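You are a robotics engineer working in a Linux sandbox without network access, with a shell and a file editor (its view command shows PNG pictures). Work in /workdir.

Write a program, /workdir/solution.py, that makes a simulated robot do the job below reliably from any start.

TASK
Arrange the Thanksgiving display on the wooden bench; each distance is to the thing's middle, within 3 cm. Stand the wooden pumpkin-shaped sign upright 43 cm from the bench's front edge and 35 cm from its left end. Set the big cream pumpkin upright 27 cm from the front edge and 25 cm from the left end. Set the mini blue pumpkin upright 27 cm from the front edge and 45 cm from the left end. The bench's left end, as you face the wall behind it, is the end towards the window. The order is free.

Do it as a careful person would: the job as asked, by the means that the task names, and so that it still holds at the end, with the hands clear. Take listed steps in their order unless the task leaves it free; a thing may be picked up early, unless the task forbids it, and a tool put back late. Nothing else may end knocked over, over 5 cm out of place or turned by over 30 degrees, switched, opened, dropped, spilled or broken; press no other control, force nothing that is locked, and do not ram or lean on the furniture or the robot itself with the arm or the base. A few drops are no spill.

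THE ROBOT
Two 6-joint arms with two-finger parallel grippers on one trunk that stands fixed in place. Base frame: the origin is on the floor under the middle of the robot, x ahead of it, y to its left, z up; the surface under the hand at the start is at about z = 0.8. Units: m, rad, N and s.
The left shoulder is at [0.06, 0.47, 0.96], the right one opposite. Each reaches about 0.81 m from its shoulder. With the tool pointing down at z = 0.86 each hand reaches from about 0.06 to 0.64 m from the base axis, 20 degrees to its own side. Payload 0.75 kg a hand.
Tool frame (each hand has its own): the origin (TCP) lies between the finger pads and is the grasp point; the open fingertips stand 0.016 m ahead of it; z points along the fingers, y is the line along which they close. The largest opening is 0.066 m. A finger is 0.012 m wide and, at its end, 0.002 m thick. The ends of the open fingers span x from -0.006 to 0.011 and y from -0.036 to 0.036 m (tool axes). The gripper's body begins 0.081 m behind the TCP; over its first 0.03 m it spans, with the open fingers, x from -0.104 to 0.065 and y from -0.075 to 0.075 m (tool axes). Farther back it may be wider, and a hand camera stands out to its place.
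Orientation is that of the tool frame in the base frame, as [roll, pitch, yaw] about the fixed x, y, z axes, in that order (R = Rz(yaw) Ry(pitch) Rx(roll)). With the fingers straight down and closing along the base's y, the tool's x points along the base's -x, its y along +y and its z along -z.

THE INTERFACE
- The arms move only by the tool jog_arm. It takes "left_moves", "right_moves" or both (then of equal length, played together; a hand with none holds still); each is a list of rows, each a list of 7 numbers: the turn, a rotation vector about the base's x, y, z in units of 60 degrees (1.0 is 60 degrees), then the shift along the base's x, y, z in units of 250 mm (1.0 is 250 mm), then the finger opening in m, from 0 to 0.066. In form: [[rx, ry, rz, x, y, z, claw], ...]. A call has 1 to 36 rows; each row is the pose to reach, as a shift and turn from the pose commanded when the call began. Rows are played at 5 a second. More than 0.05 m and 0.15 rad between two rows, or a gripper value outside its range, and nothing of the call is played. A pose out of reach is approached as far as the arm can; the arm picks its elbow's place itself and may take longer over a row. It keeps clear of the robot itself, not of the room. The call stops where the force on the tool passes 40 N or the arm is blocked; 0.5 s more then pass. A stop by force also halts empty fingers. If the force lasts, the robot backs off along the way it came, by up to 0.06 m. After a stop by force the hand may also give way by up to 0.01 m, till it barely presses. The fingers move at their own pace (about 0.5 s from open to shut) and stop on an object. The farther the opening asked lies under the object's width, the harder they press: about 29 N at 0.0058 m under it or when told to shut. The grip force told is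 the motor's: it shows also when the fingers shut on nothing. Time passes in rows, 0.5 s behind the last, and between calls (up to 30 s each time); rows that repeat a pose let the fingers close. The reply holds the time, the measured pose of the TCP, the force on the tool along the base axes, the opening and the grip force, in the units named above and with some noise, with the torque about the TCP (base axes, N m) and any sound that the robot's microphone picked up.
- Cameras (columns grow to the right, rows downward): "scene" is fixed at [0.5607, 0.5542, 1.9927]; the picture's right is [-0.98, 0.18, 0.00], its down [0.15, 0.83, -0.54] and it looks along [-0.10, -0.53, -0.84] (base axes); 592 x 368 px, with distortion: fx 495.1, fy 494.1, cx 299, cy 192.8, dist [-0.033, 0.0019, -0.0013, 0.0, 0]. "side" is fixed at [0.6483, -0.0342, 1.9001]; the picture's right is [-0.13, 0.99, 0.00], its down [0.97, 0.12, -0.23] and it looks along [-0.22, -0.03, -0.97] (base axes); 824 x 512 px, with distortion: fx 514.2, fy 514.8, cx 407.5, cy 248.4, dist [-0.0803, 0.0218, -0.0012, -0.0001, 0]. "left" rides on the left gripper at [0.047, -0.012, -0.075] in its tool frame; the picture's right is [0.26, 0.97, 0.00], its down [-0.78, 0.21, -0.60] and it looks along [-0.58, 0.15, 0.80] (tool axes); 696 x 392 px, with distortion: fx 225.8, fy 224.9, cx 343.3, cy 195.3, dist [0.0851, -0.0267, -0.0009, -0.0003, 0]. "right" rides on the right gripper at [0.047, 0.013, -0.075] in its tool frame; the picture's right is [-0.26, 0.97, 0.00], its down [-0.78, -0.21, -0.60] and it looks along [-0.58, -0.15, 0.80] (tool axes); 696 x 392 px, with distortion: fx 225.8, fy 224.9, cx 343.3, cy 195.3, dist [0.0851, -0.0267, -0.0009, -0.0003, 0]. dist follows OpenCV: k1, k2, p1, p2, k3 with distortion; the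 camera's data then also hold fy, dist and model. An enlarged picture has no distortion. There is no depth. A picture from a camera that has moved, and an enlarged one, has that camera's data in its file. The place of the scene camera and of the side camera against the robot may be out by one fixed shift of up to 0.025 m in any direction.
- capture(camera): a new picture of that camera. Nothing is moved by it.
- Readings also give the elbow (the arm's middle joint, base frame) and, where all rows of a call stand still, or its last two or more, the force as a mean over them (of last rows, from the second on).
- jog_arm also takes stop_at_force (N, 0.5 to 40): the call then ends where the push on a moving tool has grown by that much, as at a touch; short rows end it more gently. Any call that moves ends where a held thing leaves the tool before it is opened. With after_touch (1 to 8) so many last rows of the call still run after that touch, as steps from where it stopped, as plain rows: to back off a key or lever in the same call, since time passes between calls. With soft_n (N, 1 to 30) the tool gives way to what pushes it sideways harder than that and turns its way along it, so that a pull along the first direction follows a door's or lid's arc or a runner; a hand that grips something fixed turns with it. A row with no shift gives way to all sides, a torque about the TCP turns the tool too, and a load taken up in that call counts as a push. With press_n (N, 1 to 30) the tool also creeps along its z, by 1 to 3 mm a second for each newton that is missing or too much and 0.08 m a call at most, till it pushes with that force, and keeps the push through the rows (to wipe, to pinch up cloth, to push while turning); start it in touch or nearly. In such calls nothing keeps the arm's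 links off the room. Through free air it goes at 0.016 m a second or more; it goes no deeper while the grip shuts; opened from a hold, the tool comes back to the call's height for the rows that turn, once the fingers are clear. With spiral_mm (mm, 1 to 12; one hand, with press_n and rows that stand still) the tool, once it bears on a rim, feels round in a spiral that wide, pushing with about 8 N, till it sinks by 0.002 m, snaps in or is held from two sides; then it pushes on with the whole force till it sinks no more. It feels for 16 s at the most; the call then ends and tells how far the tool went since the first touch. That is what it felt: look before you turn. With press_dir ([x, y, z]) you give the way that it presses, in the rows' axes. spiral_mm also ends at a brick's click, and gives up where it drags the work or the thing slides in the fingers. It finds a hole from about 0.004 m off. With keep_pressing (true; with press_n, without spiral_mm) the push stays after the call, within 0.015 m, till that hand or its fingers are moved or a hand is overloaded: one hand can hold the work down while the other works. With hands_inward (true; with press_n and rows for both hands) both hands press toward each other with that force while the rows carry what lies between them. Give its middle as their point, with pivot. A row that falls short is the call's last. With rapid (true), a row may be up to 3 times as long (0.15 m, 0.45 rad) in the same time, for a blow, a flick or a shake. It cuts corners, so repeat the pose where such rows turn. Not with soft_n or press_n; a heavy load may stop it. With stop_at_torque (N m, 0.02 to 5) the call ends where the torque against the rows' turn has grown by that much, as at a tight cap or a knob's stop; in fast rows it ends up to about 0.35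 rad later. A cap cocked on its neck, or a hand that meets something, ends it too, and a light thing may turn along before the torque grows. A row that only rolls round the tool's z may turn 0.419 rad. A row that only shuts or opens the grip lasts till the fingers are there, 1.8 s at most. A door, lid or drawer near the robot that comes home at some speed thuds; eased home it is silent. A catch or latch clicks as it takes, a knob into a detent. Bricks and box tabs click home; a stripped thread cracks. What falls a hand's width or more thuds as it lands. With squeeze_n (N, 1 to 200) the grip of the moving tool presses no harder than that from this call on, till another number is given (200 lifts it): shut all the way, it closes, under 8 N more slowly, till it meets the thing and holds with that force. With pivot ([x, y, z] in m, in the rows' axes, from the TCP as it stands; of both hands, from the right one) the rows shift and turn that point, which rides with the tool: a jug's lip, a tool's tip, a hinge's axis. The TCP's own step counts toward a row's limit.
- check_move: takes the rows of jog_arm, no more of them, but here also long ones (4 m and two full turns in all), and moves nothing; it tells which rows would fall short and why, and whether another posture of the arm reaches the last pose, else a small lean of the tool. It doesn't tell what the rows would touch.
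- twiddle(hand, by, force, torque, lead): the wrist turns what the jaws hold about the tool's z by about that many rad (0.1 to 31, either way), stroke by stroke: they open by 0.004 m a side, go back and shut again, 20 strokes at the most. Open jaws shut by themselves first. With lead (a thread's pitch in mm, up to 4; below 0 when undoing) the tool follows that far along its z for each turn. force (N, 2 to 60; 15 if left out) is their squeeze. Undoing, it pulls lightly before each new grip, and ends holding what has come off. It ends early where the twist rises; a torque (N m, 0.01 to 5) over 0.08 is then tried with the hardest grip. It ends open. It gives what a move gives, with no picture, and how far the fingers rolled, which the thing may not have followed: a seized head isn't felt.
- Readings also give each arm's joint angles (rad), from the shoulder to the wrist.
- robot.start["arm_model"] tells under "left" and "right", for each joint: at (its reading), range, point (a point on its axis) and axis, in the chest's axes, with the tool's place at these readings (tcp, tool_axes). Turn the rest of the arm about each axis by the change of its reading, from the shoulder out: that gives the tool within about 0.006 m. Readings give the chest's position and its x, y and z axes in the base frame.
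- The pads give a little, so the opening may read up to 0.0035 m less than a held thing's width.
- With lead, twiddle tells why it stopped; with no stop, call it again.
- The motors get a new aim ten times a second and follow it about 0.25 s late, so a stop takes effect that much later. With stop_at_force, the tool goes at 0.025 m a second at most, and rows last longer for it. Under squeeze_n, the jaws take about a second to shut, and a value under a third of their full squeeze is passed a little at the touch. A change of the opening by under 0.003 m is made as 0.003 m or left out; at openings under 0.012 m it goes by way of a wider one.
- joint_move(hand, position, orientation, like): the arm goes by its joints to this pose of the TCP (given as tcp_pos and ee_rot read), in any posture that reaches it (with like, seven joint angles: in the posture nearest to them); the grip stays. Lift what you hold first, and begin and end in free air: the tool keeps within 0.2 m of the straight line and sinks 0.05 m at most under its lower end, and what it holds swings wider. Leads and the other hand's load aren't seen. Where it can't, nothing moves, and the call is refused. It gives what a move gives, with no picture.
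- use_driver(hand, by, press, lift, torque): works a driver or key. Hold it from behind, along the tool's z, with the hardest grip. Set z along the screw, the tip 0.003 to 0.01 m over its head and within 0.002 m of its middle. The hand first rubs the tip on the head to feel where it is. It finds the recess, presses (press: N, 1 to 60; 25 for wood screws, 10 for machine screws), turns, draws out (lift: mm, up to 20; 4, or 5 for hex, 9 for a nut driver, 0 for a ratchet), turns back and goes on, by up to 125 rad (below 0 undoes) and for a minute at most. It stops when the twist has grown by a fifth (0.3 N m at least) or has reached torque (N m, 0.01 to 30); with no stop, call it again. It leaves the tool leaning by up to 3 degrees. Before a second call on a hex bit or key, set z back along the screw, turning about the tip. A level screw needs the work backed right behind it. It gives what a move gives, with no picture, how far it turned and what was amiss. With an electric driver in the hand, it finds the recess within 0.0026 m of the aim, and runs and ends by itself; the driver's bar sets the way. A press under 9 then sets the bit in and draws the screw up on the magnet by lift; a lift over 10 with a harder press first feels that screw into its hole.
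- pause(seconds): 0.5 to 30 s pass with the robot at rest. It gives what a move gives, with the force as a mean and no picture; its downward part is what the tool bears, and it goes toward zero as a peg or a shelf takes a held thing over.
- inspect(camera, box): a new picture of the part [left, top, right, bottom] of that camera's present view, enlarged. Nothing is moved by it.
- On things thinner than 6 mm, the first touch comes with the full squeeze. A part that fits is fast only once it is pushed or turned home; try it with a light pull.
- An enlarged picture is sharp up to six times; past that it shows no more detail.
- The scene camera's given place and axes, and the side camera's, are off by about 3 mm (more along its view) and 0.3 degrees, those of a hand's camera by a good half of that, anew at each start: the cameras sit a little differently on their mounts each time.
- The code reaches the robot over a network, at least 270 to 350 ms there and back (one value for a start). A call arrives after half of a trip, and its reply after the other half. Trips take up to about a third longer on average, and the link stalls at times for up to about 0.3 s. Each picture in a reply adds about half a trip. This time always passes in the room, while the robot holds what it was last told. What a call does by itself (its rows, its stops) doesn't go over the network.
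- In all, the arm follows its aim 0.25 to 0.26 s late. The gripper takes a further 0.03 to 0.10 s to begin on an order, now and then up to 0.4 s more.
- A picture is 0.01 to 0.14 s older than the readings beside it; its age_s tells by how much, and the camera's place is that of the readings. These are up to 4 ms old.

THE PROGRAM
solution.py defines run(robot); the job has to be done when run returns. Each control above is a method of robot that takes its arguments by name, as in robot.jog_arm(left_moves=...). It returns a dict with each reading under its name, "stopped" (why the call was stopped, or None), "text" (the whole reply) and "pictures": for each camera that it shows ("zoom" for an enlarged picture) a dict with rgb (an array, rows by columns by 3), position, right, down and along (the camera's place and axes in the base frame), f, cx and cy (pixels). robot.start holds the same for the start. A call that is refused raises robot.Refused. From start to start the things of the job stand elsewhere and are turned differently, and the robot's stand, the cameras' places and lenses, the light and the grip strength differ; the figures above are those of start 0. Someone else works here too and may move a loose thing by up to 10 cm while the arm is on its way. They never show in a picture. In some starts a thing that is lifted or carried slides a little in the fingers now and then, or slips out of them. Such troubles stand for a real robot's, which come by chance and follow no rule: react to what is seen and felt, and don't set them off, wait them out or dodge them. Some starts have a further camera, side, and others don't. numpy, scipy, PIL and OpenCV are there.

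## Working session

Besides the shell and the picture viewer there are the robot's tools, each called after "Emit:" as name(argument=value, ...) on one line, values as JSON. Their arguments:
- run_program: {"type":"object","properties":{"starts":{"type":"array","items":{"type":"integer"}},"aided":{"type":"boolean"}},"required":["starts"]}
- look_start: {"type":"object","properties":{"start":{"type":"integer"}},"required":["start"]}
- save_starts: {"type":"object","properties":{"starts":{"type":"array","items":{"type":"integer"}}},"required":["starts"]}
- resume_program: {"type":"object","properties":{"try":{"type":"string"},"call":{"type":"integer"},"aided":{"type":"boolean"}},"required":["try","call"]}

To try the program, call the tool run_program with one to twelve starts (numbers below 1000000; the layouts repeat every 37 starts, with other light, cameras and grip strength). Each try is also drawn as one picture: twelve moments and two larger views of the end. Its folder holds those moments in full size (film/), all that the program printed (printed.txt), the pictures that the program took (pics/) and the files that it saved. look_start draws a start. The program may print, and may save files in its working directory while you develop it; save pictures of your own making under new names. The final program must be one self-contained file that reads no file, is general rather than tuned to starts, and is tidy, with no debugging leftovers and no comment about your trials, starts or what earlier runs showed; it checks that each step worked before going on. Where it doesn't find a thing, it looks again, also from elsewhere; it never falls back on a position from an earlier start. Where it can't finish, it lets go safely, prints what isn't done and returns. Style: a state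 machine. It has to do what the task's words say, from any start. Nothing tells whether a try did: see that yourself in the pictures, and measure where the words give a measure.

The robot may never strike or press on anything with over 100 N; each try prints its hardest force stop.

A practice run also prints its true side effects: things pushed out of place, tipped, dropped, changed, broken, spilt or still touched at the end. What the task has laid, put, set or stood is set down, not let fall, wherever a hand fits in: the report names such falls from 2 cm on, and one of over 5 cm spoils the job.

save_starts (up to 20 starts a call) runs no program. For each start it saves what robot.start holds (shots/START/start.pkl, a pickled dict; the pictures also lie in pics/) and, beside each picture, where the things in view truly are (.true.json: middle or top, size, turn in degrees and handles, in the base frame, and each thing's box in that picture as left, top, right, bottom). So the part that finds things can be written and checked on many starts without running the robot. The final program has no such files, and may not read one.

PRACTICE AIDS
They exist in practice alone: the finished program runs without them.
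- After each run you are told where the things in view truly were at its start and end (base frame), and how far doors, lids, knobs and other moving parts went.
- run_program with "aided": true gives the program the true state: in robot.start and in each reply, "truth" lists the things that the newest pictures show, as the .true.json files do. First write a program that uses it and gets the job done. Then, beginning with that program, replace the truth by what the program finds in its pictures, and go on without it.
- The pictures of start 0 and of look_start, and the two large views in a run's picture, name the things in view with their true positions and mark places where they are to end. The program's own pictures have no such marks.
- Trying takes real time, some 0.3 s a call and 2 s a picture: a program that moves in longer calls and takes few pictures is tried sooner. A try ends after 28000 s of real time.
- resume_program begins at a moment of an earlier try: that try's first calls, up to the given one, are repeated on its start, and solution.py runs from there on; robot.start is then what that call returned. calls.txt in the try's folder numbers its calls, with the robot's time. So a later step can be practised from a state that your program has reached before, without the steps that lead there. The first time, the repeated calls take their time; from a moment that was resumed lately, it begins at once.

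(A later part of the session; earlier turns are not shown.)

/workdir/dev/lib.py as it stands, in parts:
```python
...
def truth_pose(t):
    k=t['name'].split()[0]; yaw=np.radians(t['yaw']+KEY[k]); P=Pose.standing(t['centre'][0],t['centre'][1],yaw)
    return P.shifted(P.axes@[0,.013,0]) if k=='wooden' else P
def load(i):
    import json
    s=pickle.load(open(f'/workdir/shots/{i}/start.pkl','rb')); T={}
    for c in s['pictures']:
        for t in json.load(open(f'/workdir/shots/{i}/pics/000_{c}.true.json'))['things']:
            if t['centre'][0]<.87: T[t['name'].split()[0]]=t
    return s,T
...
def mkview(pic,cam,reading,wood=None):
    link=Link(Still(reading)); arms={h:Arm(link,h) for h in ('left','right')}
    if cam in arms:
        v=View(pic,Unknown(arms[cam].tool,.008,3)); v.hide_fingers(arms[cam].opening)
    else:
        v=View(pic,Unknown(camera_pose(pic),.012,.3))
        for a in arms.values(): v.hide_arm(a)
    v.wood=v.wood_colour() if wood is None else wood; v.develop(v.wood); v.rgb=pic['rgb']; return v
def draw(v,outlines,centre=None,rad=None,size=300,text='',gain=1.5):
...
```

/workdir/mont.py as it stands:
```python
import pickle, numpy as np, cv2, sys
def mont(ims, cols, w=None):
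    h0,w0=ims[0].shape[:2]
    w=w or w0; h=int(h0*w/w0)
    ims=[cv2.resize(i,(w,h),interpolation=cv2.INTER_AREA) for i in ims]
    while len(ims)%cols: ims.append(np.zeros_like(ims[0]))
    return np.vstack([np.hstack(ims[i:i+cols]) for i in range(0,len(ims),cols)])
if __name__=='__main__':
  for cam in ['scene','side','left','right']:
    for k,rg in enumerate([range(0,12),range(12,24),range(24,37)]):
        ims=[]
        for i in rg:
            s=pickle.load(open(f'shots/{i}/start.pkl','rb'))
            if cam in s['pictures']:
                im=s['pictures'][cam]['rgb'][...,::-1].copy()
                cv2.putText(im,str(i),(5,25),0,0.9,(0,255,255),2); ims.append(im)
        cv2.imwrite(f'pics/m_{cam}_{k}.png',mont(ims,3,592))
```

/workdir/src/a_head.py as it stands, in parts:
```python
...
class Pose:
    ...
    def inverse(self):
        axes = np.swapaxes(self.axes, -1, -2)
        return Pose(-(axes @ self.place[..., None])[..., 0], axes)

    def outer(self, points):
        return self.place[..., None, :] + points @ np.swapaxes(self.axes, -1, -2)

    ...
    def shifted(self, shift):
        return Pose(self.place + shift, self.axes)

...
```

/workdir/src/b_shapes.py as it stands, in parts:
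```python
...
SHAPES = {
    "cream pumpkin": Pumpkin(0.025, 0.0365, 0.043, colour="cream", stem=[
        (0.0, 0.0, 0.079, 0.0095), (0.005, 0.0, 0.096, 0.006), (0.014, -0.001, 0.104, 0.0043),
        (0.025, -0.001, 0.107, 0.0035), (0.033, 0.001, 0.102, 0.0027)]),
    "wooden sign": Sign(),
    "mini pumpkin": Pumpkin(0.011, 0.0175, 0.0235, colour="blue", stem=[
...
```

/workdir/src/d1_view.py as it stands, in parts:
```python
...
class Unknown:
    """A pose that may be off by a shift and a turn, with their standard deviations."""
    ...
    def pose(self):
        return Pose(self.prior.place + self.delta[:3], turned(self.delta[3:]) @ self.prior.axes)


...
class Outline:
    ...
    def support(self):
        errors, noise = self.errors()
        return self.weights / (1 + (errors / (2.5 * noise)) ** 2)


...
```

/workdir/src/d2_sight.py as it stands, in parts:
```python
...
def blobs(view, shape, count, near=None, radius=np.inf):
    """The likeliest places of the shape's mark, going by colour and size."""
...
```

View /workdir/pics/z.png

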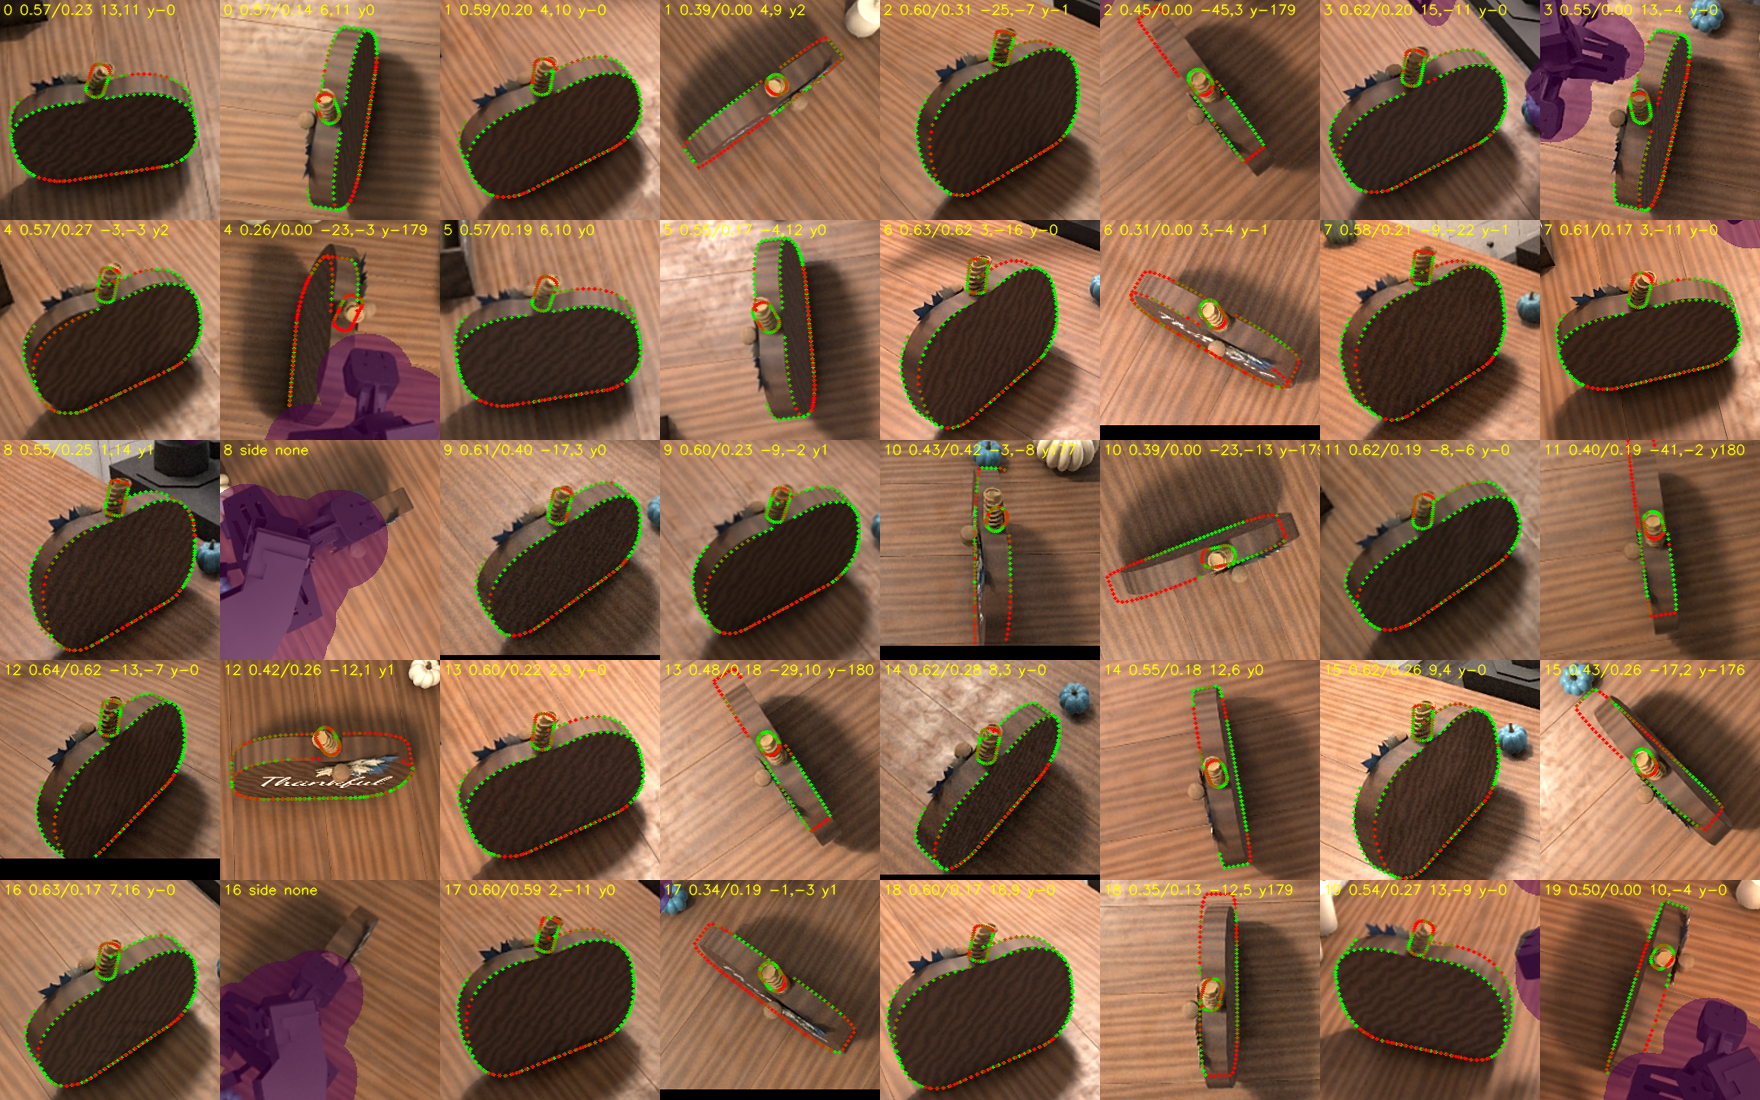

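```bash
cd /workdir && cat > dev/t2.py <<'EOF'
exec(open('/workdir/dev/lib.py').read())
log=pickle.load(open(f'/workdir/runs/{sys.argv[1]}/log.pkl','rb')); lo,hi=int(sys.argv[2]),int(sys.argv[3]); tags=sys.argv[4].split(',')
wood={}; ims=[]
for z in log:
    if z['cam'] not in('left','right'): continue
    v=mkview(z['pic'],z['cam'],z['last'],wood.get(z['cam'])) if (z['cam'] not in wood or lo<=z['n']<=hi) else None
    if v is None: continue
    wood[z['cam']]=v.wood
    if not(lo<=z['n']<=hi) or z['tag'] not in tags: continue
    k=z['thing'].split()[0]; shape=SHAPES[z['thing']]; tp=truth_pose(z['truth'][k])
    c=blobs(v,shape,1,tp.place,.06)
    P=tp.shifted(c[0]-tp.outer(shape.mark[None])[0]) if c else tp
    b=Unknown(P,[.1,.1,.012],[3,3,10]); ol=fit([v],shape,b,[.015,.008,.004,.003,.002])
    tool=v.mount.pose; true_tool=tp@b.pose.inverse()@tool
    e=(true_tool.place-tool.place)*1e3; r=np.degrees(Rotation.from_matrix(true_tool.axes@tool.axes.T).as_rotvec())
    print(z['n'],z['tag'],z['cam'],k,f'{support(ol):.2f}',[f'{o.support().mean():.2f}' for o in ol],'true-read',e,r,'tilt',z['truth'][k]['tilt'])
    ims.append(draw(v,ol,None,None,600,f"{z['n']} {z['tag']} {support(ol):.2f}"))
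cv2.imwrite('/workdir/pics/z.png',mont(ims[:15],3))
EOF
python3 dev/t2.py 009_start1 110 220 align,take
```

```text
115 align right wooden 0.50 ['0.55', '0.71'] true-read [-9.2 15.2 18.5] [-0.8  3.9  3. ] tilt 1
117 align right wooden 0.43 ['0.54', '0.50'] true-read [-0.3 18.8 16.9] [-0.6 10.6 -1.5] tilt 1
119 align right wooden 0.47 ['0.62', '0.52'] true-read [-10.8  16.6   7. ] [-0.9 -0.4  0.5] tilt 1
123 take right wooden 0.51 ['0.63', '0.61'] true-read [-8.1 15.5  6.1] [ 2.2 -2.9 -0.3] tilt 1
125 take right wooden 0.54 ['0.67', '0.63'] true-read [-7.7 13.   6.3] [ 3.6 -0.2  2.5] tilt 1
158 align left wooden 0.51 ['0.55', '0.90', '0.84'] true-read [ -9.  -13.2  13.3] [-3.5 -1.  -1.8] tilt 1
160 align left wooden 0.50 ['0.56', '0.84', '0.91'] true-read [ -7.9 -15.4  10.1] [-3.2 -1.6 -1.8] tilt 1
162 align left wooden 0.63 ['0.63', '0.82', '0.96'] true-read [ -9.8 -16.2   7.3] [-2.  -3.6 -2.7] tilt 1
164 take left wooden 0.64 ['0.65', '0.86', '0.82'] true-read [ -6.4 -17.9   7.2] [-2.7 -2.9 -1.6] tilt 1
166 take left wooden 0.65 ['0.59', '0.85', '0.93'] true-read [ -7.4 -18.2   6. ] [-1.9 -4.1 -2.2] tilt 1
199 align left wooden 0.52 ['0.60', '0.80', '0.75'] true-read [ -9.9 -12.   11. ] [-2.5 -3.1 -1.3] tilt 1
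201 align left wooden 0.50 ['0.61', '0.72', '0.66'] true-read [ -6.7 -14.6   9.3] [-2.6 -2.8 -1. ] tilt 1
203 align left wooden 0.59 ['0.60', '0.83', '0.74'] true-read [ -6.1 -15.4   7.9] [-2.1 -4.2 -1. ] tilt 1
205 take left wooden 0.54 ['0.57', '0.83'] true-read [ -3.  -16.7   7.8] [-2.  -3.7 -0.4] tilt 1
207 take left wooden 0.55 ['0.60', '0.75', '0.66'] true-read [ -3.5 -13.1   6.4] [-3.2 -5.1 -0.4] tilt 4
```

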